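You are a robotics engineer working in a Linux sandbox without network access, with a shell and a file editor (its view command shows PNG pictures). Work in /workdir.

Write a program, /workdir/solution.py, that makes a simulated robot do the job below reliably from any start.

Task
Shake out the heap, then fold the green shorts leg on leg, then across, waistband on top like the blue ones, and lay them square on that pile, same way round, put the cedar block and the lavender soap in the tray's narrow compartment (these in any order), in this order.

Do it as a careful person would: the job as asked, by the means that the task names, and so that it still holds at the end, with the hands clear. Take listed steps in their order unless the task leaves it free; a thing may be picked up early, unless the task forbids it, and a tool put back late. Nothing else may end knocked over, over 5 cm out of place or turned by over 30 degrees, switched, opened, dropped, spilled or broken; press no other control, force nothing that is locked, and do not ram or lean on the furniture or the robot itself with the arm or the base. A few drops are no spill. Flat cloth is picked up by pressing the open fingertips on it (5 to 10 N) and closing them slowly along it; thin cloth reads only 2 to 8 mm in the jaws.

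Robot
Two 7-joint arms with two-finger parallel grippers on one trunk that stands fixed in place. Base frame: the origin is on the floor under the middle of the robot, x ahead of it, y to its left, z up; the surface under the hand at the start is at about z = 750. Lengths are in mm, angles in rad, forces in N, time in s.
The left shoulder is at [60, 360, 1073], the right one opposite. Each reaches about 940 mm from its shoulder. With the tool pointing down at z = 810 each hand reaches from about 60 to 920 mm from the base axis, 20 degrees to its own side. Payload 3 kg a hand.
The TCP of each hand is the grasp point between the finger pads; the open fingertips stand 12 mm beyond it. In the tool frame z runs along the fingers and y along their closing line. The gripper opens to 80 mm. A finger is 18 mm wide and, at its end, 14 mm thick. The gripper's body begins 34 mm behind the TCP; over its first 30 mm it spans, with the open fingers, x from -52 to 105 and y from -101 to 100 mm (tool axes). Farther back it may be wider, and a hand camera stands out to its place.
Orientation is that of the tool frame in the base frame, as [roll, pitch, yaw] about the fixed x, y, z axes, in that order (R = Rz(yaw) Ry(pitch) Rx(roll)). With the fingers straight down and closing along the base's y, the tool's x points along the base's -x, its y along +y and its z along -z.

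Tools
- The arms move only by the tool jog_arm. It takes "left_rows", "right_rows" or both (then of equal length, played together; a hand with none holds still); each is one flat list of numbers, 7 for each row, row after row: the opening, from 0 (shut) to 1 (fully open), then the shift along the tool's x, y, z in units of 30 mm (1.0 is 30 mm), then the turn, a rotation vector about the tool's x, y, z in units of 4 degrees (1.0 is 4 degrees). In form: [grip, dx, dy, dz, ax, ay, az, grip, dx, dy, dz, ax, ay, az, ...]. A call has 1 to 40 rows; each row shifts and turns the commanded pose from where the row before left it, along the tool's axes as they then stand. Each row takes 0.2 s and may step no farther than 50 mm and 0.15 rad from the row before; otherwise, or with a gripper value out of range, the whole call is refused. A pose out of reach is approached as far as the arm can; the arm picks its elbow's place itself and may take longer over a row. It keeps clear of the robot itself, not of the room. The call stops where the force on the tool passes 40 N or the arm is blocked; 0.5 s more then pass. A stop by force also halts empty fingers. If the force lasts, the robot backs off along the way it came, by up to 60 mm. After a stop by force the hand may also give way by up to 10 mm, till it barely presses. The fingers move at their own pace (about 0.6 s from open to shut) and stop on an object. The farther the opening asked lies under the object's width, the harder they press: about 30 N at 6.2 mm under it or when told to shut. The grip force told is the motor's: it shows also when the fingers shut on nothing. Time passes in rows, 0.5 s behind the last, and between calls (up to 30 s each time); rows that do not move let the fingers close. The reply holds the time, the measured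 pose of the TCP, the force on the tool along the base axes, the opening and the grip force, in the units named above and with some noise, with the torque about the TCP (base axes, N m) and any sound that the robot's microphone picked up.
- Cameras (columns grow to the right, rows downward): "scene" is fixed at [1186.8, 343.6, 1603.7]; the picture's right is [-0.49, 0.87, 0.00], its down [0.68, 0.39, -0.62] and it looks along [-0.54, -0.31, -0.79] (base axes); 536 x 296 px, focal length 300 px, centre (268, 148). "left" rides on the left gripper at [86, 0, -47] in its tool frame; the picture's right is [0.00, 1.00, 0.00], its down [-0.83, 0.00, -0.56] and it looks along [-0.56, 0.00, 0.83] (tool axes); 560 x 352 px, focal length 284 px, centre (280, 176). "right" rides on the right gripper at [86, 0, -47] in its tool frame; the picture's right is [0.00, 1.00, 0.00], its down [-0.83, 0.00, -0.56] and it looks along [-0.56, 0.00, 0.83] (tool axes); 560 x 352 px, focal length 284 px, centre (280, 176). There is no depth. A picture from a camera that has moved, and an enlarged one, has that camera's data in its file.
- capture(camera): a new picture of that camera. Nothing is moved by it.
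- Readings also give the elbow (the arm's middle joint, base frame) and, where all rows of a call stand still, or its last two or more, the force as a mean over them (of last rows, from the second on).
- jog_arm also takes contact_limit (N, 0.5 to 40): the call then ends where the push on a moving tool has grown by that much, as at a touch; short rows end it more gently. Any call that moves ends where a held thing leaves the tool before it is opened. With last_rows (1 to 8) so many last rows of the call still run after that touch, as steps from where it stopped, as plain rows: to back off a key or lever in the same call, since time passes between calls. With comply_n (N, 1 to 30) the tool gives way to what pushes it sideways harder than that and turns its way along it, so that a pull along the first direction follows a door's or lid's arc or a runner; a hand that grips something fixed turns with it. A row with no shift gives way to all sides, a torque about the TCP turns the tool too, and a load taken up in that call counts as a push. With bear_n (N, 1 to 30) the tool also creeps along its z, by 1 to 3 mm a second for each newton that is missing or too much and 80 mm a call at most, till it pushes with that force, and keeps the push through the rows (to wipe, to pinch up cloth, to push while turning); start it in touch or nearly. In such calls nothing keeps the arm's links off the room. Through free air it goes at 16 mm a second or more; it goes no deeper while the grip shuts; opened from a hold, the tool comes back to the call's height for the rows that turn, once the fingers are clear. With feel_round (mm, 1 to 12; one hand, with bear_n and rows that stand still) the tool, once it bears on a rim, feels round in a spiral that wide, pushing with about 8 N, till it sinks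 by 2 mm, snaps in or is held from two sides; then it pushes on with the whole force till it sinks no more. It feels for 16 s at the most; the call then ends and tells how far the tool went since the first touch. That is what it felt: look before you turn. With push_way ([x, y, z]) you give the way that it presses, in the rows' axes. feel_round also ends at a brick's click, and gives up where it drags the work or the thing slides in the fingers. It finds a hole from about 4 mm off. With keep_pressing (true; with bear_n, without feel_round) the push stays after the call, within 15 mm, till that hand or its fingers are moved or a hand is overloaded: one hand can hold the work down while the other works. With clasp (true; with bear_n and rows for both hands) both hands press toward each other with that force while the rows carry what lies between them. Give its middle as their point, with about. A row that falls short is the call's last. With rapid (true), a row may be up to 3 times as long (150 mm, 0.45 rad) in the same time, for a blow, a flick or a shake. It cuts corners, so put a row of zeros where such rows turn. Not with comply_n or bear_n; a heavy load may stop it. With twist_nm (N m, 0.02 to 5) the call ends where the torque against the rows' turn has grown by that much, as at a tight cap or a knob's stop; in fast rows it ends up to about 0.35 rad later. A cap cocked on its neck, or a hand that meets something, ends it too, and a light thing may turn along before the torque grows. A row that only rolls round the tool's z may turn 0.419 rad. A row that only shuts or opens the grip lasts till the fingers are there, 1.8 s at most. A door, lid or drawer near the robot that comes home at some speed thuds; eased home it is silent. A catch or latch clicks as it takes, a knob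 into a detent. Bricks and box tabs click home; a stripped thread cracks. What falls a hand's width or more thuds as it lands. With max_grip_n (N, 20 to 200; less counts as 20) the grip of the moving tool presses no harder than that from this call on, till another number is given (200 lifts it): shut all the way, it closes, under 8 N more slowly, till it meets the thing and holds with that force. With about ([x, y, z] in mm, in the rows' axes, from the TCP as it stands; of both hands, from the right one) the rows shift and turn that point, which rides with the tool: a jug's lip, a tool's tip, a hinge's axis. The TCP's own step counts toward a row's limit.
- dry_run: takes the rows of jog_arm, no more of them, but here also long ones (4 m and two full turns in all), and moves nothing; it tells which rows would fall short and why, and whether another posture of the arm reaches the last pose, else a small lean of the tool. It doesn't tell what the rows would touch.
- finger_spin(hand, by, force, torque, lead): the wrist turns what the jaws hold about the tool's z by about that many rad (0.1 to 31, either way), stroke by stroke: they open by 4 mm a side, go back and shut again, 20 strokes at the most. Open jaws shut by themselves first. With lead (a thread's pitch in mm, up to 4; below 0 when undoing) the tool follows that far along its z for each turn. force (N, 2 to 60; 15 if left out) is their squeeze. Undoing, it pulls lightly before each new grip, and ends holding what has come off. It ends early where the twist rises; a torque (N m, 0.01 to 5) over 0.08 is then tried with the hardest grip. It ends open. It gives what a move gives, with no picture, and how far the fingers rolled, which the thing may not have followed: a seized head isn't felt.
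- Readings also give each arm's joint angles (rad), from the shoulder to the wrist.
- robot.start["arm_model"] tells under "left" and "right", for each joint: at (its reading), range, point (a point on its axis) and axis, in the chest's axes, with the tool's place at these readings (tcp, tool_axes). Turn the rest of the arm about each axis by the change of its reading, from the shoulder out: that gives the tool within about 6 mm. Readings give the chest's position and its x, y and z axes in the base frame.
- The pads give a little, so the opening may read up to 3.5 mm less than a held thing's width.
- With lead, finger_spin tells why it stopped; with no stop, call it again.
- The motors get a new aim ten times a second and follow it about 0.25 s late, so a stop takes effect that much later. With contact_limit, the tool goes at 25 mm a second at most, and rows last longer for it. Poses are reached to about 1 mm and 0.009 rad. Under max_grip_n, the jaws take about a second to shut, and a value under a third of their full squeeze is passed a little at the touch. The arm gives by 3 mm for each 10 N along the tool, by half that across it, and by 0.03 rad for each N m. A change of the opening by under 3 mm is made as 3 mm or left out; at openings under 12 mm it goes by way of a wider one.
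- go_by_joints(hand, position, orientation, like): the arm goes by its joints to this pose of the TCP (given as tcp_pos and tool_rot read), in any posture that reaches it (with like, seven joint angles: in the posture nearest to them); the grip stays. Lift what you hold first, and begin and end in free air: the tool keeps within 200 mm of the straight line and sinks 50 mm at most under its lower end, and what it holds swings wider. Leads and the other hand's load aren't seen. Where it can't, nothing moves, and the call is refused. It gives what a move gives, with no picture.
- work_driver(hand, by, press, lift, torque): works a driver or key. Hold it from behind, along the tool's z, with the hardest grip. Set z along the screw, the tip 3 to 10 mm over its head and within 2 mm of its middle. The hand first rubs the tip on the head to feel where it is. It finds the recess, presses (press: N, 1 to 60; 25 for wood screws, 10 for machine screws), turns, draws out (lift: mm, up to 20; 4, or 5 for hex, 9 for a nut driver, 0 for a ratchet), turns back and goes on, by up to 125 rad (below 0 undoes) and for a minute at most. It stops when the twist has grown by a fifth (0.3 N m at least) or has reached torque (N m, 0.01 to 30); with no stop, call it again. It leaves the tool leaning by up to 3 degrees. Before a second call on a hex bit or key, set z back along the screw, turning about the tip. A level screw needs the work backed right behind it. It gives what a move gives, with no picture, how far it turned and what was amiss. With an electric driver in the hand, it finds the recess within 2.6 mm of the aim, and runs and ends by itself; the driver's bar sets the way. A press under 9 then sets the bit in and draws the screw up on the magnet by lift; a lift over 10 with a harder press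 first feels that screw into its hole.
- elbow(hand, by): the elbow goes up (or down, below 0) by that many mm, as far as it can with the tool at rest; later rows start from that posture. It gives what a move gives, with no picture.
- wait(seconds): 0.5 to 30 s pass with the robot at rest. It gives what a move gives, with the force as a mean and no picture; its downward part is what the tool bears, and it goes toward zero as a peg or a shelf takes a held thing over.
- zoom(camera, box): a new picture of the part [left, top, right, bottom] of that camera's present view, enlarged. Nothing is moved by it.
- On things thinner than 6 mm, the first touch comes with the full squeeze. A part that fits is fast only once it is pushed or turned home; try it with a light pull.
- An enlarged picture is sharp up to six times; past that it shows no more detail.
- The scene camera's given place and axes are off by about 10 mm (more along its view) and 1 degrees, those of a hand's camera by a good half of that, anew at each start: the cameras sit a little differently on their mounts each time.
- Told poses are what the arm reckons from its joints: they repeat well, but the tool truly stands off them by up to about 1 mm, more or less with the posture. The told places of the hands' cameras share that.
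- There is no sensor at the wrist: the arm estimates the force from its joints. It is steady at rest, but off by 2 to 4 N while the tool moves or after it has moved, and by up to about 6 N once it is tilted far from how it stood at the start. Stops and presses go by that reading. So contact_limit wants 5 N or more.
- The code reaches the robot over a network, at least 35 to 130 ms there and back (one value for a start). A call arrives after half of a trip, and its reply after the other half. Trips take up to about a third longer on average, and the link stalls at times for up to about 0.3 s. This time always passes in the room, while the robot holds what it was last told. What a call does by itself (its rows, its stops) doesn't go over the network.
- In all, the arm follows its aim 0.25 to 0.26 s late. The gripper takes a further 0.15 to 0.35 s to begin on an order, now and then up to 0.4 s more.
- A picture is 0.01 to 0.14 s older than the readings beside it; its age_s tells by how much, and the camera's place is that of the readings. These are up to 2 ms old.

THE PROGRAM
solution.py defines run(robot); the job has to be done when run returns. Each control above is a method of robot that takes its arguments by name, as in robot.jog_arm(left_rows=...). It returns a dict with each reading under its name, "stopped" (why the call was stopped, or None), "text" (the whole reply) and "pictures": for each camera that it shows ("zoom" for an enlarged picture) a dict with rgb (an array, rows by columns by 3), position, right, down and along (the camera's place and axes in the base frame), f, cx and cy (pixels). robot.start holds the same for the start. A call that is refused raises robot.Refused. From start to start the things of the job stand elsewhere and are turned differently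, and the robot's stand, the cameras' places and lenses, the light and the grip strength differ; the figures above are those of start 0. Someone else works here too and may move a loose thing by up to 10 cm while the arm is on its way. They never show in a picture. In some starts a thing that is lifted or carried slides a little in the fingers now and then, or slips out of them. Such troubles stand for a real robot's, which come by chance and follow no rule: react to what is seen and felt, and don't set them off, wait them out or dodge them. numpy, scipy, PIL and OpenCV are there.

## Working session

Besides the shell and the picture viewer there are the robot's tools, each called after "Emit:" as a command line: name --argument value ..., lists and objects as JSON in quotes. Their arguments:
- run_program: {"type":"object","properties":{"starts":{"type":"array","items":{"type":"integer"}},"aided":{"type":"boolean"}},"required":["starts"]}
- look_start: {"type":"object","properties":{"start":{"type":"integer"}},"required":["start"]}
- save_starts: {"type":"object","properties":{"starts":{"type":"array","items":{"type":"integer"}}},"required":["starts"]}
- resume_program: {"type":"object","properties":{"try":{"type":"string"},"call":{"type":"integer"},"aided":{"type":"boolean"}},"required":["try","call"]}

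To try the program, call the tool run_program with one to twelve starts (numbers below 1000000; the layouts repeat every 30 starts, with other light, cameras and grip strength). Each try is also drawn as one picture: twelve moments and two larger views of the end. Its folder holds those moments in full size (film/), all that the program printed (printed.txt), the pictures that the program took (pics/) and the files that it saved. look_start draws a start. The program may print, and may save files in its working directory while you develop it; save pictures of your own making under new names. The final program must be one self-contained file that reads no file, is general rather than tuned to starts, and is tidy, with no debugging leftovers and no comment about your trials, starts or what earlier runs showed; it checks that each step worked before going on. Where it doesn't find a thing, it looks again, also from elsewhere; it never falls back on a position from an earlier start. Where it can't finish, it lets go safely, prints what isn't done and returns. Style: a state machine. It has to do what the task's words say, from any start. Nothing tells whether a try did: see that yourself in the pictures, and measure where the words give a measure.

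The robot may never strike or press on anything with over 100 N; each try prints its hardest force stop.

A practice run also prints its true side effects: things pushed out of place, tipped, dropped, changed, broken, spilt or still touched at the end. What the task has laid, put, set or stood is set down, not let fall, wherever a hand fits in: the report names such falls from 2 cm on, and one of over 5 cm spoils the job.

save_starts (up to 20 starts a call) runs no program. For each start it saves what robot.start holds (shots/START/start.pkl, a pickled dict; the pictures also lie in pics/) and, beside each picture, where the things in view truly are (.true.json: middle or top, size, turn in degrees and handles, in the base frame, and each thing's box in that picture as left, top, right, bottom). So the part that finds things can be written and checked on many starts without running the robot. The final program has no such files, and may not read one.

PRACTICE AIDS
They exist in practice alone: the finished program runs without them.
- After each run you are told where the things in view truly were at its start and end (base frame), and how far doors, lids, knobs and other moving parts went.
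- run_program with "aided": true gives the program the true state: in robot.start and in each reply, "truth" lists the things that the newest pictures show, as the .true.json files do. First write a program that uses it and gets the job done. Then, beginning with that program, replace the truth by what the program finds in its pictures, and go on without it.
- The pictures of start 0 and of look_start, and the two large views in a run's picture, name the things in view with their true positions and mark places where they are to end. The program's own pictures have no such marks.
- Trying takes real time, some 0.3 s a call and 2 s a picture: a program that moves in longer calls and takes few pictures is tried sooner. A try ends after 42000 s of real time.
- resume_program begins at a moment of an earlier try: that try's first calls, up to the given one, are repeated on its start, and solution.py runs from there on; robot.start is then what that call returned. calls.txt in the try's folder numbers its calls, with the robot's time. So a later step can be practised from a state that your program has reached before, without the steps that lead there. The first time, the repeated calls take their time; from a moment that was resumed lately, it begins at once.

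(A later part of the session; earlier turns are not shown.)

```bash
cd /workdir; cat dev/job.py
```

```text
# ---------------------------------------------------------------- the job

# Views are (eye, target, yaw) of a hand's camera.
SURVEY = [{"left": ([600, 300, 1200], [600, 0, 750], -90), "right": ([600, -520, 1150], [600, -280, 750], 90)},
          {"left": ([720, 130, 1180], [560, 20, 750], -180), "right": ([740, -330, 1150], [580, -330, 750], 180)},
          {"left": ([380, 190, 1330], [600, 190, 750], 0), "right": ([470, -340, 1200], [580, -340, 750], 0)}]
OVERVIEW = SURVEY[-1]
SIDE_VIEW = ([480, -400, 950], [480, 0, 950], 90)
TAIL_VIEW = ([520, -230, 1130], [520, 60, 750], 90)
BLOCK_VIEWS = [(380, 120, 1080), (330, 300, 1150), (330, -60, 1150), (200, 130, 1080)]
BLOCK_SPOTS = {"cedar block": -45.0, "lavender soap": 75.0}

UNTANGLED = 630.0          # how long the shorts hang from one corner when no fold is left in them
BITE = 30.0                # how far inside a corner the fingers pinch
WAIST_BITE = 25.0
CROSS_HOLD = {"left": 21.0, "right": 233.0}     # from the middle fold to the pinches that make the cross fold
CROSS_SLANT = {"left": 10.0, "right": 0.0}      # keeps the wrists apart there
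PRESS = 7.0
WIDEST = {"waist": 345.0, "seam": 450.0, "hems": 500.0, "ends": 500.0}
FARTHEST_WAIST = 804.0     # beyond this x the arms get in each other's way along the middle line
TENSION = 8.0              # keeps both layers of the waistband together; more rolls it over
DRAW_IN = [(460, 320), (420, 275), (320, 170), (200, 70), (100, 45), (80, 28)]
SWING = [(-76, 8, 307), (41, 8, 318), (157, 8, 328), (146, 8, 230), (143, 8, 117), (92, 5, 93), (61, 3, 69),
         (31, 2, 46), (0, 0, 24)]
FOLD_REST = np.array([-239.0, -135.0])     # in the pile's frame, the point between the hands as they let go
BAND_END = np.array([-28.0, -150.0])       # in the pile's frame too
NEAT = [17.0, 18.0, 19.0, 21.0, 23.0, 25.0]    # how far edges and size may be off the pile's, folding after folding
PATIENCE = {"survey": 4, "look": 60, "seek_block": 14, "take_block": 20}


class Mishap(Exception):
    """A step did not work out; the hands let go and the job looks afresh."""


def view(hand, eye, target, yaw):
    pos, rot = camera_pose(np.array(eye, float), target, yaw)
    own, tilt = yaw_and_tilt(hand, pos, rot)
    return Way(pos, yaw + wrap(own - yaw), tilt, 1.0)


def above(hand, pinch):
    """The waypoint that puts a hand's camera straight over a pinch's corner, turned as little as may be."""
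    for yaw in pinch.yaw + np.array(sorted(range(-180, 180, 15), key=abs)):
        for lean in (20.0, 32.0):
            tilt = -lean * direction(yaw)
            rot = orientation(yaw, tilt)
            pos = at(pinch.corner.tip, TABLE_Z + 240.0) - rot @ CAMERA_AT
            if attainable(hand, pos, rot) and abs(wrist_yaw(hand, pos, yaw) - yaw) < 1.0:
                return Way(pos, yaw, tilt, pinch.opening / 80.0)
    raise Mishap("a place is out of reach")


def hovering(pinches):
    """Waypoints over the pinches; two hands that end close together come in from their own sides."""
    middle = np.mean([p.pos for p in pinches.values()], 0)
    return {h: Way(p.pos + 75.0 * UP + unit(p.pos - middle) * max(150.0 - np.linalg.norm(p.pos - middle), 0.0),
                   p.yaw, p.tilt, p.opening / 80.0) for h, p in pinches.items()}


def apart(pair):
    return np.linalg.norm(pair[0].tip - pair[1].tip)


class Job:
    """A state machine: each state is a method that returns the next one, or None at the end."""

    def __init__(self, robot):
        self.arms = Arms(robot)
        self.visits = Counter()
        self.recover = self.survey
        self.mount = {hand: np.zeros(6) for hand in HANDS}
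        self.near = self.left = self.tray = self.pile = None
        self.blocks = {}
        self.cloth = self.pinches = self.hold = self.yaws = self.apex = None
        self.lays = ["heap"]           # by what hold the shorts were laid down, each time
        self.held = []                 # where the hands last let go of them
        self.missed = []               # tips at which the heap was pinched
        self.misses = self.shakes = 0
        self.span = self.length = 0.0
        self.neat = False
        self.loose = list(BLOCKS)
        self.block = self.carry = None

    def run(self):
        state = self.survey
        while state:
            name = state.__name__
            self.visits[name] += 1
            state = self.step(state) if self.visits[name] <= PATIENCE.get(name, 100) else self.finish()

    def step(self, state):
        try:
            return state()
        except (Mishap, ValueError, self.arms.robot.Refused):
            return self.recover

    def finish(self):
        """Takes the hands clear and tells what isn't done."""
        with suppress(self.arms.robot.Refused):
            self.overview()
        undone = [f"put the {name} in the narrow compartment" for name in self.loose]
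        if not self.neat:
            undone.insert(0, "fold the green shorts and lay them square on the pile")
        if not self.visits["shake_out"]:
            undone.insert(0, "shake out the heap")
        print("Not done: " + "; ".join(undone) + "." if undone else "The job is done.")

    # ------------------------------------------------------------ moving and seeing

    def go(self, ways, **options):
        if not self.arms.move(ways, **options):
            raise Mishap("a move was stopped")

    def travel(self, ways):
        """Takes empty hands up from the work and then to their places."""
        routes = {}
        for hand, way in ways.items():
            pos = self.arms.aim[hand][0]
            routes[hand] = [Way(at(pos, max(pos[2], TABLE_Z + 125.0))), way]
        if all(np.allclose(route[0].pos, self.arms.aim[h][0]) for h, route in routes.items()):
            routes = {h: route[1:] for h, route in routes.items()}
        return self.arms.move(routes, step=100.0)

    def withdraw(self, ways):
        """Takes empty hands to places high over the table; an arm that is stuck or wound up goes by its joints."""
        arms = self.arms
        if not self.travel(ways):
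            for hand in ways:
                arms.ease(hand)
                pos = arms.pos(hand)
                nearer = pos + 0.2 * (SHOULDER[hand] - pos) * (np.linalg.norm(SHOULDER[hand] - pos) > 650.0)
                arms.move({hand: Way(at(nearer, max(pos[2], TABLE_Z + 250.0)))})
        for hand, way in list(ways.items()) * 2:
            astray = np.linalg.norm(arms.pos(hand) - way.pos) > 15.0
            if (astray or arms.wound_up(hand)) and arms.pos(hand)[2] > TABLE_Z + 200.0:
                arms.jump(hand, way.pos, within_reach(hand, way.pos, orientation(way.yaw, way.tilt)))

    def overview(self):
        self.withdraw({hand: view(hand, *OVERVIEW[hand]) for hand in HANDS})

    def see(self, hand):
        return remounted(self.arms.picture(hand), self.mount[hand])

    def see_cloth(self, from_far):
        """The shorts on the table. Raised parts show truest from straight above them."""
        middle = np.mean(self.lane())
        far = ([self.near + 400.0, middle, 1330.0], [self.near + 205.0, middle, TABLE_Z], -180.0)
        for eye in (far, OVERVIEW["left"]) if from_far else (OVERVIEW["left"], far):
            self.withdraw({"left": view("left", *eye), "right": view("right", *OVERVIEW["right"])})
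            pic = self.see("left")
            self.note_blocks(pic)
            self.cloth = find_cloth(pic, self.table_map())
            if self.cloth:
                return self.cloth
        self.cloth = self.see_packet()
        return self.cloth

    def see_packet(self):
        x, y = self.tray.origin
        return find_cloth(self.see("right"), Map(x - 260, x + 260, y - 320, y + 320, 1.5), 20000.0, PILE_Z + 22.0)

    def see_pile(self, pic):
        tray = find_tray(pic, self.near)
        pile = tray and find_pile(pic, tray)
        if pile:
            self.tray, self.pile = tray, pile
        return bool(pile)

    def note_blocks(self, pic):
        grid = self.block_map()
        allowed = self.tray.distance(grid.xy) > 2.0
        seen = {name: find_block(pic, name, grid, allowed) for name in self.loose}
        self.blocks.update({name: block for name, block in seen.items() if block})
        return seen

    def see_block(self, pic, name):
        """The block as the picture shows it, on the table or in the narrow compartment."""
        grid = self.block_map()
        return (self.note_blocks(pic).get(name)
                or find_block(pic, name, grid, self.narrow().distance(grid.xy) < 12.0, TABLE_Z + TRAY_FLOOR))

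    # ------------------------------------------------------------ the room

    def narrow(self):
        return Box(self.tray.world([0.0, NARROW_AT]), self.tray.yaw, NARROW)

    def stowed(self, block):
        return block is not None and self.narrow().distance(block.corners()).max() < 5.0

    def stack(self, height, margin=20.0):
        return Box(self.pile.world(-FOLDED / 2), self.pile.yaw, [*FOLDED + margin, PILE_Z + height - TABLE_Z])

    def obstacles(self):
        return [self.tray, self.stack(4.0, 0.0), *self.blocks.values()]

    def lane(self):
        """The right and left bounds of the free part of the table."""
        return max(box.corners()[:, 1].max() for box in self.obstacles()), self.left

    def table_map(self):
        return Map(self.near - 60.0, self.near + 720.0, self.tray.origin[1] - 150.0, self.left + 80.0, 2.0)

    def block_map(self):
        return Map(self.near + 10.0, self.near + 640.0, -700.0, 300.0, 1.5)

    # ------------------------------------------------------------ handling cloth

    def holds(self, hand):
        return self.arms.grip[hand] == 0.0 and 0.8 < self.arms.gap(hand) < 30.0

    def check_hold(self, *hands):
        if not all(self.holds(hand) for hand in hands):
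            raise Mishap("the cloth is not in the fingers")

    def pinch_corner(self, hand, corner, later=0.0, bite=BITE):
        """A pinch just inside the corner, or deeper where the table's edge or a thing is too near."""
        for deeper in (0.0, 10.0, 20.0, 30.0):
            xy = corner.tip + (bite + deeper) * corner.inward
            on_table = xy[0] > self.near + 32.0 and xy[1] < self.left - 22.0
            pinch = on_table and plan_pinch(hand, xy, heading(corner.inward) + 90.0, self.obstacles(), later)
            if pinch:
                pinch.corner, pinch.bite = corner, bite
                return pinch
        return None

    def choose(self, pinches, hold):
        """Takes on a pair of pinches as the next hold, if both hands can make theirs."""
        if not all(pinches.values()):
            return False
        routes = {h: [above(h, p)] if p.corner else [] for h, p in pinches.items()}
        if not self.arms.reaches({h: routes[h] + [way, Way(pinches[h].pos + 40.0 * UP), Way(pinches[h].pos)]
                                  for h, way in hovering(pinches).items()}):
            return False
        self.pinches, self.hold, self.apex = pinches, hold, None
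        return True

    def choose_corners(self, corners, hold):
        """Shares two corners out to the hands."""
        corners = sorted(corners, key=lambda c: -c.tip[1] - 0.2 * c.tip[0])
        for order in (corners, corners[::-1]) if apart(corners) > 290.0 else ():
            across = heading(order[1].tip - order[0].tip)
            if abs(wrap(across + 90.0)) > 105.0 or order[1].tip[1] > 280.0:
                continue
            pinches = {}
            for hand, corner, toward in zip(HANDS, order, (across, across + 180.0)):
                later = wrap(-90.0 - across) - 45.0 * SIDE[hand] - wrap(heading(corner.inward) - toward)
                pinches[hand] = self.pinch_corner(hand, corner, later, WAIST_BITE if hold == "waist" else BITE)
            if self.choose(pinches, hold):
                return True
        return False

    def choose_waist(self, frame):
        return self.choose_corners([self.cloth.waist_corner(frame, side) for side in (1, -1)], "waist")

    def choose_hems(self, frame):
        return self.choose_corners([self.cloth.hem_corner(frame, side) for side in (1, -1)], "hems")

    def choose_tips(self, hold):
        """The tip that hung free and one that was held: the hems lie farthest apart, a side seam lies straight."""
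        def freedom(corner):
            return min(np.linalg.norm(corner.tip - xy) for xy in self.held)

        tips = self.cloth.tips()
        pairs = [(a, b) for i, a in enumerate(tips) for b in tips[:i] if max(freedom(a), freedom(b)) > 150.0]
        pairs = sorted((pair for pair in pairs if apart(pair) > 400.0), key=apart, reverse=True)
        if hold == "seam":
            pairs = [pair for pair in pairs if apart(pair) < 530.0 and self.cloth.spans(*pair)]
        if not any(self.choose_corners(pair, hold) for pair in pairs[:3]):
            return False
        self.apex = max(HANDS, key=lambda hand: freedom(self.pinches[hand].corner))
        return True

    def choose_middle_line(self, frame):
        line = self.cloth.middle_line(frame)
        return line is not None and self.choose(
            {hand: plan_pinch(hand, xy, frame.yaw + 90.0, self.obstacles(), 90.0, 0.0, 80.0, facing=facing)
             for hand, xy, facing in zip(HANDS, line, (180.0, 0.0))}, "legs")

    def choose_cross_line(self, frame):
        start, width = self.cloth.cross_line(frame)
        return width > CROSS_HOLD["right"] + 12.0 and self.choose(
            {hand: plan_pinch(hand, frame.world(start - [0.0, inside]), frame.yaw, self.obstacles(), leeway=0.0,
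                              facing=frame.yaw - 90.0 * SIDE[hand], slant=CROSS_SLANT[hand])
             for hand, inside in CROSS_HOLD.items()}, "fold")

    def aim(self, pinches):
        """Looks at each corner from straight above, where its height doesn't shift it."""
        if not self.travel({hand: above(hand, pinch) for hand, pinch in pinches.items()}):
            raise Mishap("a hand did not get over its corner")
        better = {}
        for hand, pinch in pinches.items():
            x, y = pinch.corner.tip
            cloth = find_cloth(self.see(hand), Map(x - 130, x + 130, y - 130, y + 130, 1.5), 1500.0)
            corner = cloth and cloth.corner(-pinch.corner.inward, pinch.corner.tip, 60.0)
            if corner is None or np.linalg.norm(corner.tip - pinch.corner.tip) > 62.0:
                raise Mishap("the corner is no longer there")
            corner.inward = unit(corner.inward + pinch.corner.inward)
            better[hand] = self.pinch_corner(hand, corner, pinch.later, pinch.bite) or pinch
        return better

    def hover(self, pinches):
        if not self.travel(hovering(pinches)):
            raise Mishap("a hand did not get over the cloth")

    def press(self, pinches, force=PRESS, settle=3):
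        """Presses the open fingertips on the cloth and closes them slowly along it."""
        arms = self.arms
        self.go({h: [Way(p.pos + 40.0 * UP), Way(p.pos - 12.0 * p.rot[:, 2])] for h, p in pinches.items()}, step=30.0)
< truncated lines 311-428 >
...d: pinch}, force=8.0, settle=10)
                self.go({hand: Way(pinch.pos + 100.0 * UP)})
                return self.let_go
        return self.finish

    def shake_out(self):
        """Shakes the shorts from the left hand and trails them out, their lowest tip last."""
        arms = self.arms
        right, left = self.lane()
        top = np.array([self.near + 150.0, right + 110.0, 1460.0])
        self.laid("heap")
        self.go({"left": [Way(arms.aim["left"][0] + 120.0 * UP), Way(top, -90.0, UPRIGHT)],
                 "right": [Way(), view("right", *SIDE_VIEW)]}, step=75.0)
        self.shake(["left"], -90.0 * UP, 2)
        self.shakes += 1
        self.length = hanging_length(self.see("right"), arms.pos("left"))
        if self.length is None:
            raise Mishap("the shorts do not hang from the hand")
        low = at(top, min(TABLE_Z + self.length + 25.0, top[2]))
        end = np.array([top[0] + 70.0, left - 140.0, max(low[2] - 190.0, TABLE_Z + 100.0)])
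        self.go({"left": [Way(low), Way(end)], "right": [Way(), view("right", *TAIL_VIEW)]})
        self.check_hold("left")
        return self.take_tail if self.length > UNTANGLED or self.shakes > 6 else self.change_hold

    def change_hold(self):
        """Lays the shorts down and takes them by the tip that hung lowest."""
        self.go({"left": Way([self.near + 420.0, self.left - 170.0, TABLE_Z + 70.0])}, step=70.0)
        self.release(["left"], 60.0)
        pinch = self.pinch_corner("left", self.tail())
        if pinch is None:
            return self.look
        self.travel({"left": Way(at(self.arms.aim["left"][0], TABLE_Z + 220.0)), "right": view("right", *SIDE_VIEW)})
        self.pinch({"left": pinch})
        return self.shake_out

    def take_tail(self):
        """The right hand takes the tip that hung lowest, so that both ends are held."""
        pinch = self.pinch_corner("right", self.tail(), 45.0)
        if pinch is None:
            raise Mishap("the lowest tip is out of reach")
        self.pinch({"right": pinch})
        self.span, self.hold, self.apex = 0.86 * self.length, "ends", None
        self.yaws = {"left": -135.0, "right": pinch.yaw + pinch.later}
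        return self.spread

    def take_corners(self):
        pinches = self.aim(self.pinches)
        self.yaws = {hand: pinch.yaw + pinch.later for hand, pinch in pinches.items()}
        self.span = np.linalg.norm(pinches["left"].xy - pinches["right"].xy) - 25.0
        self.pinch(pinches)
        return self.spread

    def spread(self):
        """Shakes the shorts out between both hands and draws them onto the table over its edge."""
        arms = self.arms
        right, left = self.lane()
        widest = min(WIDEST[self.hold], left - right - 100.0)
        middle = min(max(self.tray.corners()[:, 1].max() + 320.0, right + 45.0 + widest / 2), left - 25.0 - widest / 2)

        def both(span, *points):
            return {h: [Way([self.near + x, middle + span / 2 * SIDE[h], TABLE_Z + z], self.yaws[h], UPRIGHT)
                        for x, z in points] for h in HANDS}

        ways = both(np.clip(self.span, 260.0, widest - 40.0), (190.0, 590.0))
        self.go({h: [Way(arms.aim[h][0] + 90.0 * UP)] + ways[h] for h in HANDS}, step=60.0, hold=2)
        self.check_hold(*HANDS)
        taut = not arms.move(both(widest, (190.0, 590.0)), step=5.0, contact_limit=5.0)
        tension = (arms.force("right") - arms.force("left"))[1] / 2
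        stretch = np.clip(1.8 * (TENSION - tension), 0.0, 12.0) if self.hold == "waist" else -8.0
        span = np.linalg.norm(arms.pos("left") - arms.pos("right")) + taut * stretch
        if self.apex and span < LENGTH:
            # Held along a side seam, the shorts hang out beyond the hand that has the waistband.
            middle = np.clip(middle - 55.0 * SIDE[self.apex], right + 45.0 + span / 2, left - 25.0 - span / 2)
        self.go(both(span, (190.0, 590.0)))
        self.shake(HANDS, np.array([-100.0, 0.0, 0.0]), 2)
        self.go(both(span, (-60.0, 580.0)), step=35.0, hold=3)
        self.check_hold(*HANDS)
        far = min(458.0, FARTHEST_WAIST - self.near) if self.hold == "waist" else 458.0
        self.go(both(span, (-55.0, 170.0), (80.0, 60.0), (far - 28.0, 55.0), (far, 26.0)))
        self.check_hold(*HANDS)
        self.laid(self.hold)
        self.release(HANDS)
        arms.move({hand: Way(arms.aim[hand][0] + [35.0, 0.0, 25.0]) for hand in HANDS}, step=25.0)
        return self.look

    def let_go(self):
        """Sets down whatever cloth is still held: where it is, or from the air in the middle of the table."""
        arms = self.arms
        self.misses += 1
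        holding = [hand for hand in HANDS if self.holds(hand)]
        if all(arms.pos(hand)[2] < TABLE_Z + 32.0 for hand in holding):
            holding = []
        empty = [hand for hand in HANDS if hand not in holding]
        if empty:
            self.release(empty, 60.0, 8.0)
            self.withdraw({h: Way([520.0, 430.0 * SIDE[h], 1150.0], -90.0 * SIDE[h], UPRIGHT) for h in empty})
        if holding:
            shift = [self.near + 230.0, np.mean(self.lane())] - np.mean([arms.pos(h)[:2] for h in holding], 0)
            arms.move({h: [Way(at(arms.pos(h), 1430.0)), Way(at(arms.pos(h)[:2] + shift, 1430.0), tilt=UPRIGHT),
                           Way(at(arms.pos(h)[:2] + shift, TABLE_Z + 80.0))] for h in holding}, step=60.0)
            self.laid("heap")
            self.release(holding, 60.0)
        return self.look

    # ------------------------------------------------------------ states: folding

    def fold_legs(self):
        """Lifts the shorts by their middle line, so that leg hangs on leg, and lays them down so."""
        self.hover(self.pinches)
        self.lays.append("creased")
        self.gather("right", self.pinches["right"])
        self.press(self.pinches)
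        if self.arms.gap("right") < 2.8:
            raise Mishap("only one leg is in the fingers")
        y = self.left - 130.0 - np.linalg.norm(self.pinches["left"].xy - self.pinches["right"].xy) / 2
        self.go(self.together(self.lift_off(340.0)[:-1] + [(self.near + 400.0, y, 350.0, 90.0)]), hold=2)
        self.check_hold(*HANDS)
        self.shake(HANDS, np.array([-70.0, 0.0, 0.0]), 2)
        self.go(self.together([(self.near + x, y, height, 90.0) for x, height in DRAW_IN]), step=40.0)
        self.check_hold(*HANDS)
        self.laid("legs")
        self.release(HANDS)
        return self.look

    def check_legs(self):
        gap, frame = self.cloth.fit(LEG_ON_LEG)
        smooth = gap < 11.0 and self.cloth.area > 0.94 * LEG_ON_LEG.area
        return self.fold_across if smooth and self.choose_cross_line(frame) else self.lift_heap

    def fold_across(self):
        """Picks the shorts up along the line of the cross fold, so that both halves hang down."""
        self.see_pile(self.see("right"))
        self.pinch(self.pinches, force=8.0)
        self.lays.append("heap")
        tilts = {hand: pinch.tilt for hand, pinch in self.pinches.items()}
        self.go(self.together(self.lift_off(PILE_Z - TABLE_Z + SWING[0][2]), tilts), hold=1)
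        self.check_hold(*HANDS)
        return self.lay_on_pile

    def lay_on_pile(self):
        """Swings the hanging halves out over the pile and lays them down, the fold last."""
        arms = self.arms
        ready, *swing = [(*self.pile.world(FOLD_REST + shift), PILE_Z - TABLE_Z + height, self.pile.yaw + 90.0)
                         for *shift, height in SWING]
        tilts = {"left": tilt_toward(self.pile.origin - SHOULDER["left"][:2], 25.0), "right": np.array([12.0, 0.0])}
        self.go(self.together([ready], tilts), step=30.0, hold=8)
        self.check_hold(*HANDS)
        arms.play({h: [(way.pos, within_reach(h, way.pos, orientation(way.yaw, way.tilt)), 0.0) for way in ways]
                   for h, ways in self.together(swing, tilts).items()}, rapid=True)
        self.release(HANDS, 30.0)
        arms.move({h: Way(arms.aim[h][0] + at(self.pile.axes[0] * -45.0, 35.0)) for h in HANDS}, step=20.0)
        return self.smooth

    def smooth(self):
        """Pats the waistband's free end flat."""
        spot = at(self.pile.world(BAND_END), PILE_Z + TIP + 14.0)
        self.travel({"left": view("left", *OVERVIEW["left"])})
        if self.travel({"right": Way(spot + 80.0 * UP, self.pile.yaw, UPRIGHT, 0.45)}):
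            self.arms.move({"right": [Way(spot + height * UP) for height in (15, 0, 0, 0, 70)]}, step=20.0)
        return self.check_pile

    def check_pile(self):
        """Measures the folded shorts against the pile; if they are off, they are folded anew."""
        self.overview()
        self.cloth = self.see_packet()
        if self.cloth is None:
            return self.look
        local = self.pile.local(self.cloth.outline)
        low, high = local.min(0) - PACKET.corners.min(0), local.max(0) - PACKET.corners.max(0)
        gap, frame = self.cloth.fit(PACKET)
        off = max(abs(np.array([low, high, high - low])).max(), 3.5 * abs(wrap(frame.yaw - self.pile.yaw)))
        tolerance, *later = NEAT[min(self.visits["check_pile"], len(NEAT)) - 1:]
        self.neat = off < tolerance and gap < 8.5 and self.cloth.overhang(PACKET, frame) < 15.0
        if later and not self.neat:
            return self.fetch
        self.recover = self.put_back
        return self.seek_block

    # ------------------------------------------------------------ states: the blocks

    def plan_block(self, name, block):
        """To the narrow compartment, or to the open table first where no one grip serves both ends."""
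        others = [self.tray, self.stack(40.0)] + [box for other, box in self.blocks.items() if other != name]
        spot = Frame(self.tray.world([BLOCK_SPOTS[name], NARROW_AT]), self.tray.yaw)
        clear = Frame(self.tray.world([150.0, TRAY[1] / 2 + 150.0]), self.tray.yaw)
        return (plan_carry(block, spot, TRAY_FLOOR, others, [self.stack(48.0)])
                or plan_carry(block, clear, 0.0, others, others))

    def holds_block(self):
        return self.arms.grip["right"] == 0.0 and self.arms.gap("right") > 15.0

    def set_down(self, pos):
        """Lowers the block till it bears. True if it got down to that place."""
        self.arms.move({"right": Way(pos - 6.0 * UP)}, step=4.0, contact_limit=7.0)
        return self.arms.pos("right")[2] < pos[2] + 9.0

    def seek_block(self):
        """Looks for the next block, from several places till it is seen."""
        if not self.loose:
            return self.check_blocks
        for x, y, z in BLOCK_VIEWS:
            eye = np.array([self.near + x, self.tray.origin[1] + y, z])
            self.travel({"right": view("right", eye, at(eye[:2] + [0.0, 60.0], TABLE_Z), 90.0)})
            self.block = self.see_block(self.see("right"), self.loose[0])
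            if self.block:
                return self.take_block
        self.loose.reverse()
        return self.seek_block

    def take_block(self):
        """Comes over the block, makes sure that it is still there, and grips it."""
        arms, name, block = self.arms, self.loose[0], self.block
        if self.stowed(block):
            self.blocks.pop(self.loose.pop(0), None)
            return self.seek_block
        carry = self.plan_block(name, block)
        if carry:
            self.travel({"right": Way(carry.take.pos + 100.0 * UP, carry.take.yaw, carry.take.tilt, carry.take.grip)})
            self.block = self.see_block(self.see("right"), name)
            if self.block is None:
                return self.seek_block
            if np.linalg.norm(block.origin - self.block.origin) > 8.0:
                return self.take_block
            carry = self.plan_block(name, self.block) or carry
        if carry is None:
            self.loose.reverse()
            return self.seek_block
        self.carry, take = carry, carry.take
        self.go({"right": [Way(take.pos + 95.0 * UP, take.yaw, take.tilt, take.grip), Way(take.pos + 34.0 * UP)]},
                step=30.0)
        arms.move({"right": Way(take.pos)}, step=5.0, contact_limit=8.0)
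        if arms.pos("right")[2] > take.pos[2] + 6.0:
            raise Mishap("the fingers came down on something")
        arms.move({"right": Way(grip=0.0)}, hold=1)
        if abs(arms.gap("right") - carry.width) > 7.0:
            raise Mishap("the block is not in the fingers")
        return self.put_block

    def put_block(self):
        """Carries the block low, round the pile, and sets it down in the narrow compartment."""
        take, put = self.carry.take, self.carry.put
        height = take.pos[2] + 48.0
        start, end = self.tray.local(take.pos), self.tray.local(put.pos)
        beside = max(start[1], end[1], TRAY[1] / 2 + 30.0)
        self.go({"right": [Way(at(take.pos, height)), Way(at(self.tray.world([start[0], beside]), height)),
                           Way(at(self.tray.world([end[0], beside]), height), put.yaw, put.tilt),
                           Way(at(put.pos, height))]}, step=30.0)
        for aside in (0.0, 8.0, -8.0):
            pos = put.pos + at(self.tray.axes[1] * aside, 0.0)
            self.go({"right": [Way(at(self.arms.aim["right"][0], pos[2] + 28.0)), Way(pos + 28.0 * UP)]}, step=30.0)
            if not self.holds_block():
                raise Mishap("the block has slipped")
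            if self.set_down(pos):
                self.release(["right"], 80.0 * take.grip)
                self.go({"right": Way(pos + 100.0 * UP)}, step=35.0)
                self.block = self.see_block(self.see("right"), self.loose[0])
                return self.take_block if self.block else self.seek_block
        raise Mishap("the block does not go in")

    def put_back(self):
        """Sets a block that is still in the fingers down where it was taken."""
        arms = self.arms
        if self.holds_block():
            take, here = self.carry.take, arms.pos("right")
            if np.linalg.norm((here - take.pos)[:2]) > 10.0:
                height = take.pos[2] + 90.0
                arms.move({"right": [Way(at(here, height)), Way(at(take.pos, height), take.yaw, take.tilt),
                                     Way(take.pos + 30.0 * UP)]}, step=30.0)
            self.set_down(take.pos)
        if self.carry and arms.grip["right"] == 0.0:
            self.release(["right"], 80.0 * self.carry.take.grip)
        arms.move({"right": Way(arms.pos("right") + 70.0 * UP)}, step=35.0)
        return self.seek_block

    def check_blocks(self):
        """Sees that both blocks lie in the narrow compartment."""
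        middle = self.narrow().origin
        self.travel({"right": view("right", at(middle, 1120.0), at(middle + [0.0, 40.0], TABLE_Z), 90.0)})
        pic = self.see("right")
        self.loose = [name for name in BLOCKS if not self.stowed(self.see_block(pic, name))]
        return self.seek_block if self.loose else self.finish


def run(robot):
    Job(robot).run()
```

```bash
cd /workdir; sed -n 305,432p dev/job.py
```

```text
            raise Mishap("a hand did not get over the cloth")

    def press(self, pinches, force=PRESS, settle=3):
        """Presses the open fingertips on the cloth and closes them slowly along it."""
        arms = self.arms
        self.go({h: [Way(p.pos + 40.0 * UP), Way(p.pos - 12.0 * p.rot[:, 2])] for h, p in pinches.items()}, step=30.0)
        arms.play({h: [(*arms.aim[h], p.opening / 80.0 * part) for part in [1.0] * settle + [0.75, 0.5, 0.25, 0.0]]
                   for h, p in pinches.items()}, bear_n=force)
        if arms.last["stopped"]:
            arms.play({h: [(*arms.aim[h], 0.0)] * 2 for h in pinches})
        self.check_hold(*pinches)

    def pinch(self, pinches, **options):
        self.hover(pinches)
        self.press(pinches, **options)

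    def gather(self, hand, pinch):
        """Draws the cloth under the open fingertips half way together, and leaves it there."""
        self.go({hand: [Way(pinch.pos + 40.0 * UP), Way(pinch.pos - 10.0 * pinch.rot[:, 2])]}, step=30.0)
        self.arms.play({hand: [(*self.arms.aim[hand], g) for g in (1.0, 1.0, 1.0, 0.8, 0.6, 0.45, 0.45)]}, bear_n=6.0)
        self.go({hand: [Way(pinch.pos + 25.0 * UP), Way(pinch.pos + 50.0 * UP, grip=1.0)]}, step=25.0)

    def release(self, hands, opening=36.0, rise=0.0):
        self.arms.move({hand: Way(self.arms.aim[hand][0] + rise * UP, grip=opening / 80.0) for hand in hands})

    def shake(self, hands, stroke, times):
        arms = self.arms
        arms.play({h: [(arms.aim[h][0] + stroke * k, arms.aim[h][1], 0.0) for k in (1, 1, 0, 0) * times]
                   for h in hands}, rapid=True)
        self.check_hold(*hands)

    def together(self, stations, tilts=None):
        """Waypoints that take both pinches through stations (x, y, height, heading) of the line between them."""
        line = self.pinches["left"].xy - self.pinches["right"].xy
        half = np.linalg.norm(line) / 2
        return {h: [Way(at(np.array([x, y]) + half * SIDE[h] * direction(yaw), TABLE_Z + height),
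                        self.pinches[h].yaw + wrap(yaw - heading(line)), tilts[h] if tilts else UPRIGHT)
                    for x, y, height, yaw in stations] for h in HANDS}

    def lift_off(self, height):
        """Stations that raise both pinches from the table and turn them till the hands are side by side."""
        left, right = (self.pinches[hand].xy for hand in HANDS)
        start = heading(left - right)
        return [(*(left + right) / 2, max(height * rise, 70.0), start + wrap(90.0 - start) * part)
                for rise, part in ((0.2, 0.0), (0.5, 0.22), (0.8, 0.5), (1.0, 0.75), (1.0, 1.0))]

    def laid(self, hold):
        self.lays.append(hold)
        self.held = [self.arms.pos(hand)[:2] for hand in HANDS]
        self.misses = 0

    def tail(self):
        cloth = find_cloth(self.see("right"), self.table_map())
        if cloth is None:
            raise Mishap("the shorts are not in view")
        return cloth.corner([-0.15, -1.0])

    # ------------------------------------------------------------ states: shaking out

    def survey(self):
        """Trues up the hand cameras and finds the table, the tray, the pile and the blocks."""
        shift = np.array([30.0, -25.0, 30.0]) * (self.visits["survey"] - 1)
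        views = [(h, pic) for h, pic in self.arms.robot.start["pictures"].items() if h in HANDS]
        for poses in SURVEY:
            self.travel({h: view(h, eye + shift, target, yaw) for h, (eye, target, yaw) in poses.items()})
            views += [(hand, self.arms.picture(hand)) for hand in HANDS]
        self.mount = mount_errors(views)
        pics = [remounted(pic, self.mount[hand]) for hand, pic in views]
        edges = find_table(pics[-2])
        if edges is None:
            raise Mishap("the table is not in view")
        self.near, self.left = edges
        if not any(self.see_pile(pic) for pic in pics[::-2]):
            raise Mishap("the tray with its pile is not in view")
        for pic in pics:
            self.note_blocks(pic)
        self.recover = self.let_go
        return self.look

    def look(self):
        """Sees how the shorts lie and picks the hold that takes them furthest."""
        last = self.lays[-1]
        cloth = self.see_cloth(last == "waist")
        if cloth is None:
            return self.survey
        if last == "heap" or self.misses > 1 or cloth.area < 0.4 * FLAT.area:
            return self.lift_heap
        if last == "legs":
            return self.check_legs
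        shapes = (FLAT, TUCKED) if last == "waist" else (FLAT, TUCKED, STRADDLED)
        gap, frame = min((cloth.fit(shape) for shape in shapes), key=lambda fit: fit[0])
        if last == "waist":
            if gap < 19.0 and abs(frame.yaw) < 25.0 and self.choose_middle_line(frame):
                return self.fold_legs
            chosen = gap < 30.0 and self.choose_hems(frame)
        elif gap < 21.0:
            chosen = self.choose_waist(frame) or self.choose_hems(frame)
        else:
            twisted = last == "hems" and gap < 28.0 and abs(frame.yaw) > 155.0
            chosen = twisted and self.choose_tips("seam")
        stuck = "heap" not in self.lays[-4:]
        return self.take_corners if chosen or not stuck and self.choose_tips("hems") else self.lift_heap

    def lift_heap(self):
        """Takes the heap by one of its tips."""
        tips = self.cloth.tips() + [self.cloth.corner(direction(a)) for a in (90, 45, 0, 135, -45, 180, -90)]
        tips.sort(key=lambda c: sum(np.linalg.norm(c.tip - old) < 30.0 for old in self.missed))
        for corner in tips:
            pinch = self.pinch_corner("left", corner)
            if pinch:
                self.missed.append(corner.tip)
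                self.pinch({"left": pinch})
                self.shakes = 0
                return self.shake_out
        return self.fetch

    def fetch(self):
        """Takes the shorts by their middle, wherever they lie, to bring them back to the open table."""
        xy = self.cloth.middle
        floor = TABLE_Z + 12.0 + max(box.size[2] * (box.distance(xy) < 50.0) for box in self.obstacles())
        for hand in HANDS if xy[1] > 0.0 else HANDS[::-1]:
            pinch = plan_pinch(hand, xy, 90.0, [], floor=floor)
            if pinch:
                self.pinch({hand: pinch}, force=8.0, settle=10)
                self.go({hand: Way(pinch.pos + 100.0 * UP)})
                return self.let_go
        return self.finish
```

```bash
cd /workdir; grep -n "def find_block" -A75 dev/vis.py; grep -n "def plan_carry" -B40 -A50 dev/cloth.py; ls runs/032_start138/pics | grep png | tail -30
```

```text
150:def find_block(pic, name, grid, allowed, floor=TABLE_Z, tolerance=6.0):
151-    """Fits the block's box to each patch of its colour and returns the best fit, if it is good."""
152-    size = np.array(BLOCKS[name][1])
153-    patches = []
154-    for margin in (0.0, 0.025):
155-        labels, count = ndimage.label(coloured(grid, pic, BLOCKS[name][0], floor + size[2], margin) & allowed)
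156-        areas = np.bincount(labels.ravel()) * grid.cell ** 2 / (size[0] * size[1])
157-        patches += [labels == n for n in range(1, count + 1) if 0.6 < areas[n] < 2.6]
158-    ways = np.stack([direction(a) for a in range(0, 360, 10)], 1)
159-    eye, shrink = pic["position"][:2], 1.0 - size[2] / (pic["position"][2] - floor)
160-    best = (tolerance, None)
161-    for patch in patches:
162-        outline = grid.outline(patch)
163-        extent = (outline @ ways).max(0)
164-
165-        def misfit(pose):
166-            top = Box(pose[:2], pose[2], size).corners()
167-            return (np.vstack([top, eye + (top - eye) * shrink]) @ ways).max(0) - 1.0 - extent
168-
169-        for yaw in (0.0, 45.0, 90.0, 135.0):
170-            fit = optimize.least_squares(misfit, [*outline.mean(0), yaw], loss="soft_l1", f_scale=2.0)
171-            if np.std(fit.fun) + 0.4 * abs(np.mean(fit.fun)) < best[0]:
172-                best = np.std(fit.fun) + 0.4 * abs(np.mean(fit.fun)), Box(fit.x[:2], fit.x[2], size)
173-    return best[1]
185-
186-class Pinch:
187-    """Where and how a hand stands to pinch up cloth, and by how much it is to turn later."""
188-
189-    def __init__(self, xy, yaw, lean, opening, floor, later):
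190-        self.xy, self.yaw, self.opening = np.array(xy, float), yaw, opening
191-        self.tilt = direction(yaw) * lean
192-        self.rot = orientation(yaw, self.tilt)
193-        self.pos = at(xy, floor + 9.0 * abs(np.sin(np.radians(lean)))) - self.rot[:, 2] * TIP
194-        self.later, self.corner, self.bite = later, None, 0.0
195-
196-
197-def plan_pinch(hand, xy, closing, obstacles, later=0.0, leeway=90.0, opening=76.0, floor=TABLE_Z,
198-               facing=None, slant=0.0):
199-    """The pinch nearest to that slant which closes near the given heading and leaves room for a later turn."""
200-    azimuth = heading(at(xy, 0.0) - SHOULDER[hand])
201-    options = []
202-    for off in np.arange(-leeway, leeway + 1.0, 10.0):
203-        for flip in (90.0, -90.0):
204-            yaw = wrist_yaw(hand, at(xy, 0.0), closing + off + flip)
205-            strain = max(abs(yaw + t - azimuth + 45.0 * SIDE[hand]) for t in (0.0, later))
206-            for lean in (0, 5, -5, 10, -10, 14, -15, -20, -25, -30, -35, -40):
207-                cost = 0.6 * abs(off) + abs(lean - slant) + 0.04 * strain + max(strain - 135.0, 0.0)
208-                if facing is not None and abs(wrap(yaw - facing)) > 100.0:
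209-                    cost += 20.0
210-                options.append((cost, yaw, lean))
211-    for _, yaw, lean in sorted(options):
212-        pinch = Pinch(xy, yaw, lean, opening, floor, later)
213-        if attainable(hand, pinch.pos, pinch.rot) and clearance(pinch.pos, pinch.rot, opening, obstacles) > 6.0:
214-            return pinch
215-    return None
216-
217-
218-class Carry:
219-    """How the right hand takes a block, and how it stands to set it down."""
220-
221-    def __init__(self, take, put, width):
222-        self.take, self.put, self.width = take, put, width
223-
224-
225:def plan_carry(block, spot, floor, near_block, near_spot):
226-    """Grips across the block's width if there is room, else across its length; the block stays level."""
227-    outward = unit(block.origin - SHOULDER["right"][:2])
228-    options = [(cost + abs(lean) + 3.0 * side + 2.0 * abs(off), quarter, spare, flip + off, lean, side, end)
229-               for cost, quarter, spare in ((0, 0, 24), (8, 0, 16), (25, 90, 14), (40, 0, 10))
230-               for flip in (0, 180) for off in (0, -10, 10) for end in (90, -90)
231-               for lean in (0, -10, 10, -20, -25, -30) for side in (0, 4, 8, 12, 16)]
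232-    for _, quarter, spare, flip, lean, side, end in sorted(options):
233-        opening = min(block.size[0 if quarter else 1] + spare, 80.0)
234-        pos = at(block.origin, TABLE_Z + TIP + 5.0 + opening / 2 * np.sin(np.radians(side)))
235-        yaw = wrist_yaw("right", pos, block.yaw + quarter + flip)
236-        slant = np.array([lean, side * np.sign(direction(yaw + 90.0) @ outward)])
237-        take = Way(pos, yaw, slant @ Frame(pos, yaw).axes, opening / 80.0)
238-        pos = at(spot.world([0.0, 10.0 if quarter else 1.0]), pos[2] + floor)
239-        yaw = wrist_yaw("right", pos, spot.yaw + end)
240-        put = Way(pos, yaw, slant @ Frame(pos, yaw).axes)
241-        if all(attainable("right", way.pos, orientation(way.yaw, way.tilt))
242-               and way.pos[2] > lowest_height(orientation(way.yaw, way.tilt))
243-               and clearance(way.pos, orientation(way.yaw, way.tilt), opening, boxes) > 4.0
244-               for way, boxes in ((take, near_block), (put, near_spot))):
245-            return Carry(take, put, block.size[0 if quarter else 1])
246-    return None
021_right.png
026_right.png
036_right.png
041_right.png
051_right.png
053_right.png
072_left.png
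075_left.png
076_right.png
095_left.png
113_left.png
115_right.png
131_right.png
134_right.png
136_right.png
146_right.png
148_right.png
150_right.png
162_right.png
164_right.png
166_right.png
168_right.png
170_right.png
172_right.png
174_right.png
176_right.png
179_right.png
181_right.png
183_right.png
185_right.png
```

View /workdir/runs/032_start138/film.png

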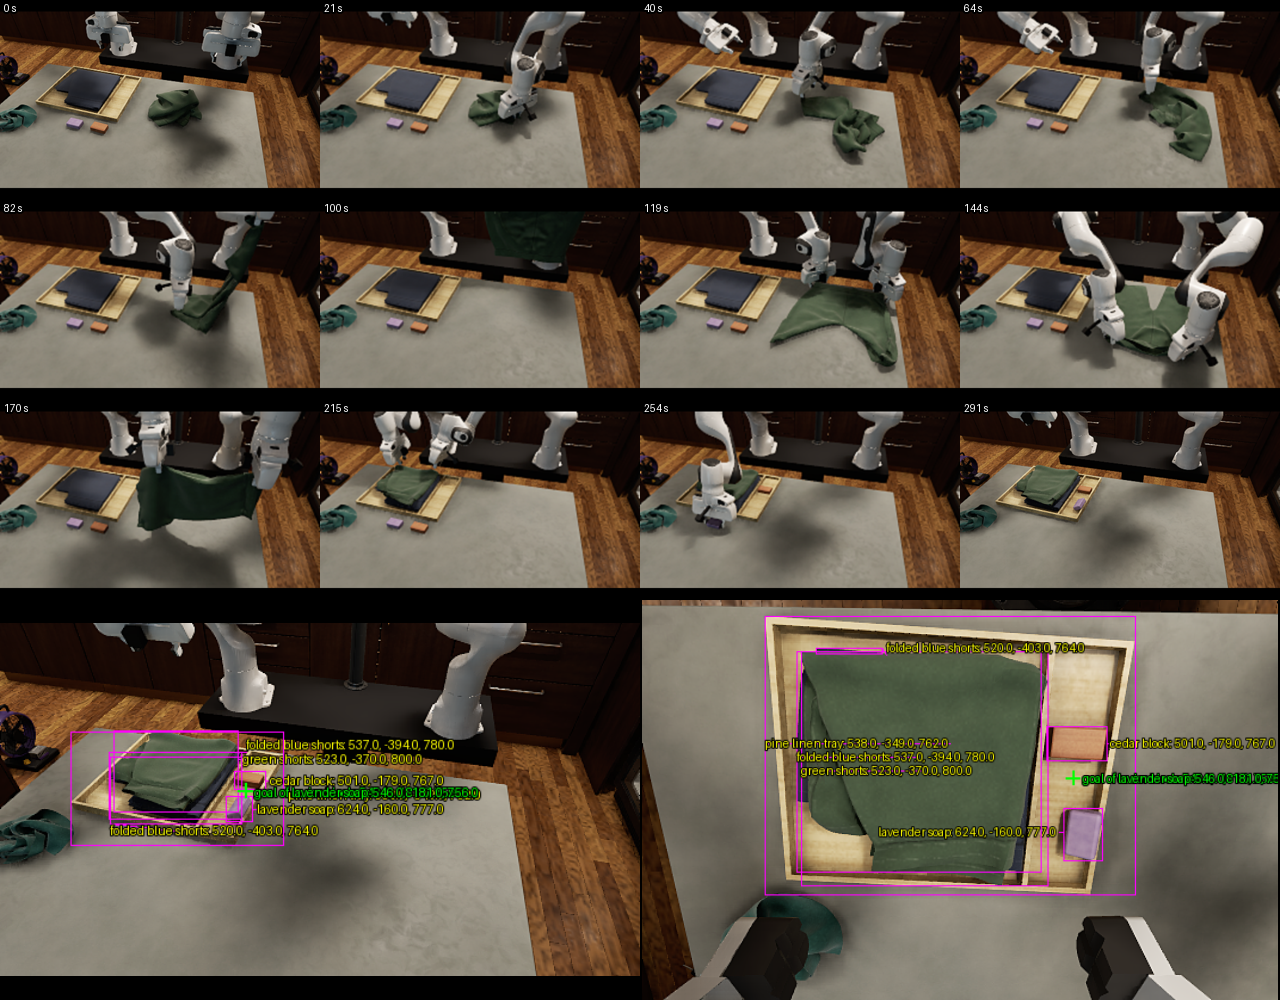

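```bash
cd /workdir; python3 - <<'E'
from PIL import Image
import glob
fs=[f'runs/032_start138/pics/{n}_right.png' for n in (131,134,136,146,148,150,162,164,166)]
W,H=560,352
im=Image.new('RGB',(W*3,H*3))
for i,f in enumerate(fs): im.paste(Image.open(f),(i%3*W,i//3*H))
im.save('/tmp/a138.png')
E
sed -n 95,130p runs/032_start138/calls.txt | tr '\n' ';'
```

```text
95 206.2 s jog_arm;96 213.6 s jog_arm;97 214.8 s jog_arm;98 217.5 s jog_arm;99 219.4 s jog_arm;100 222.2 s jog_arm;101 224.6 s jog_arm;102 224.7 s capture;103 226.8 s jog_arm;104 226.8 s capture;105 228.1 s jog_arm;106 228.2 s capture;107 229.7 s jog_arm;108 232.0 s jog_arm;109 233.5 s jog_arm;110 237.6 s jog_arm;111 238.6 s jog_arm;112 241.2 s jog_arm;113 242.4 s jog_arm;114 243.6 s jog_arm;115 243.7 s capture;116 245.4 s jog_arm;117 245.5 s capture;118 248.3 s jog_arm;119 248.3 s capture;120 250.6 s jog_arm;121 252.6 s jog_arm;122 254.5 s jog_arm;123 260.1 s jog_arm;124 263.9 s jog_arm;125 266.4 s jog_arm;126 267.7 s jog_arm;127 269.0 s jog_arm;128 271.1 s jog_arm;129 271.2 s capture;130 272.6 s jog_arm;
```

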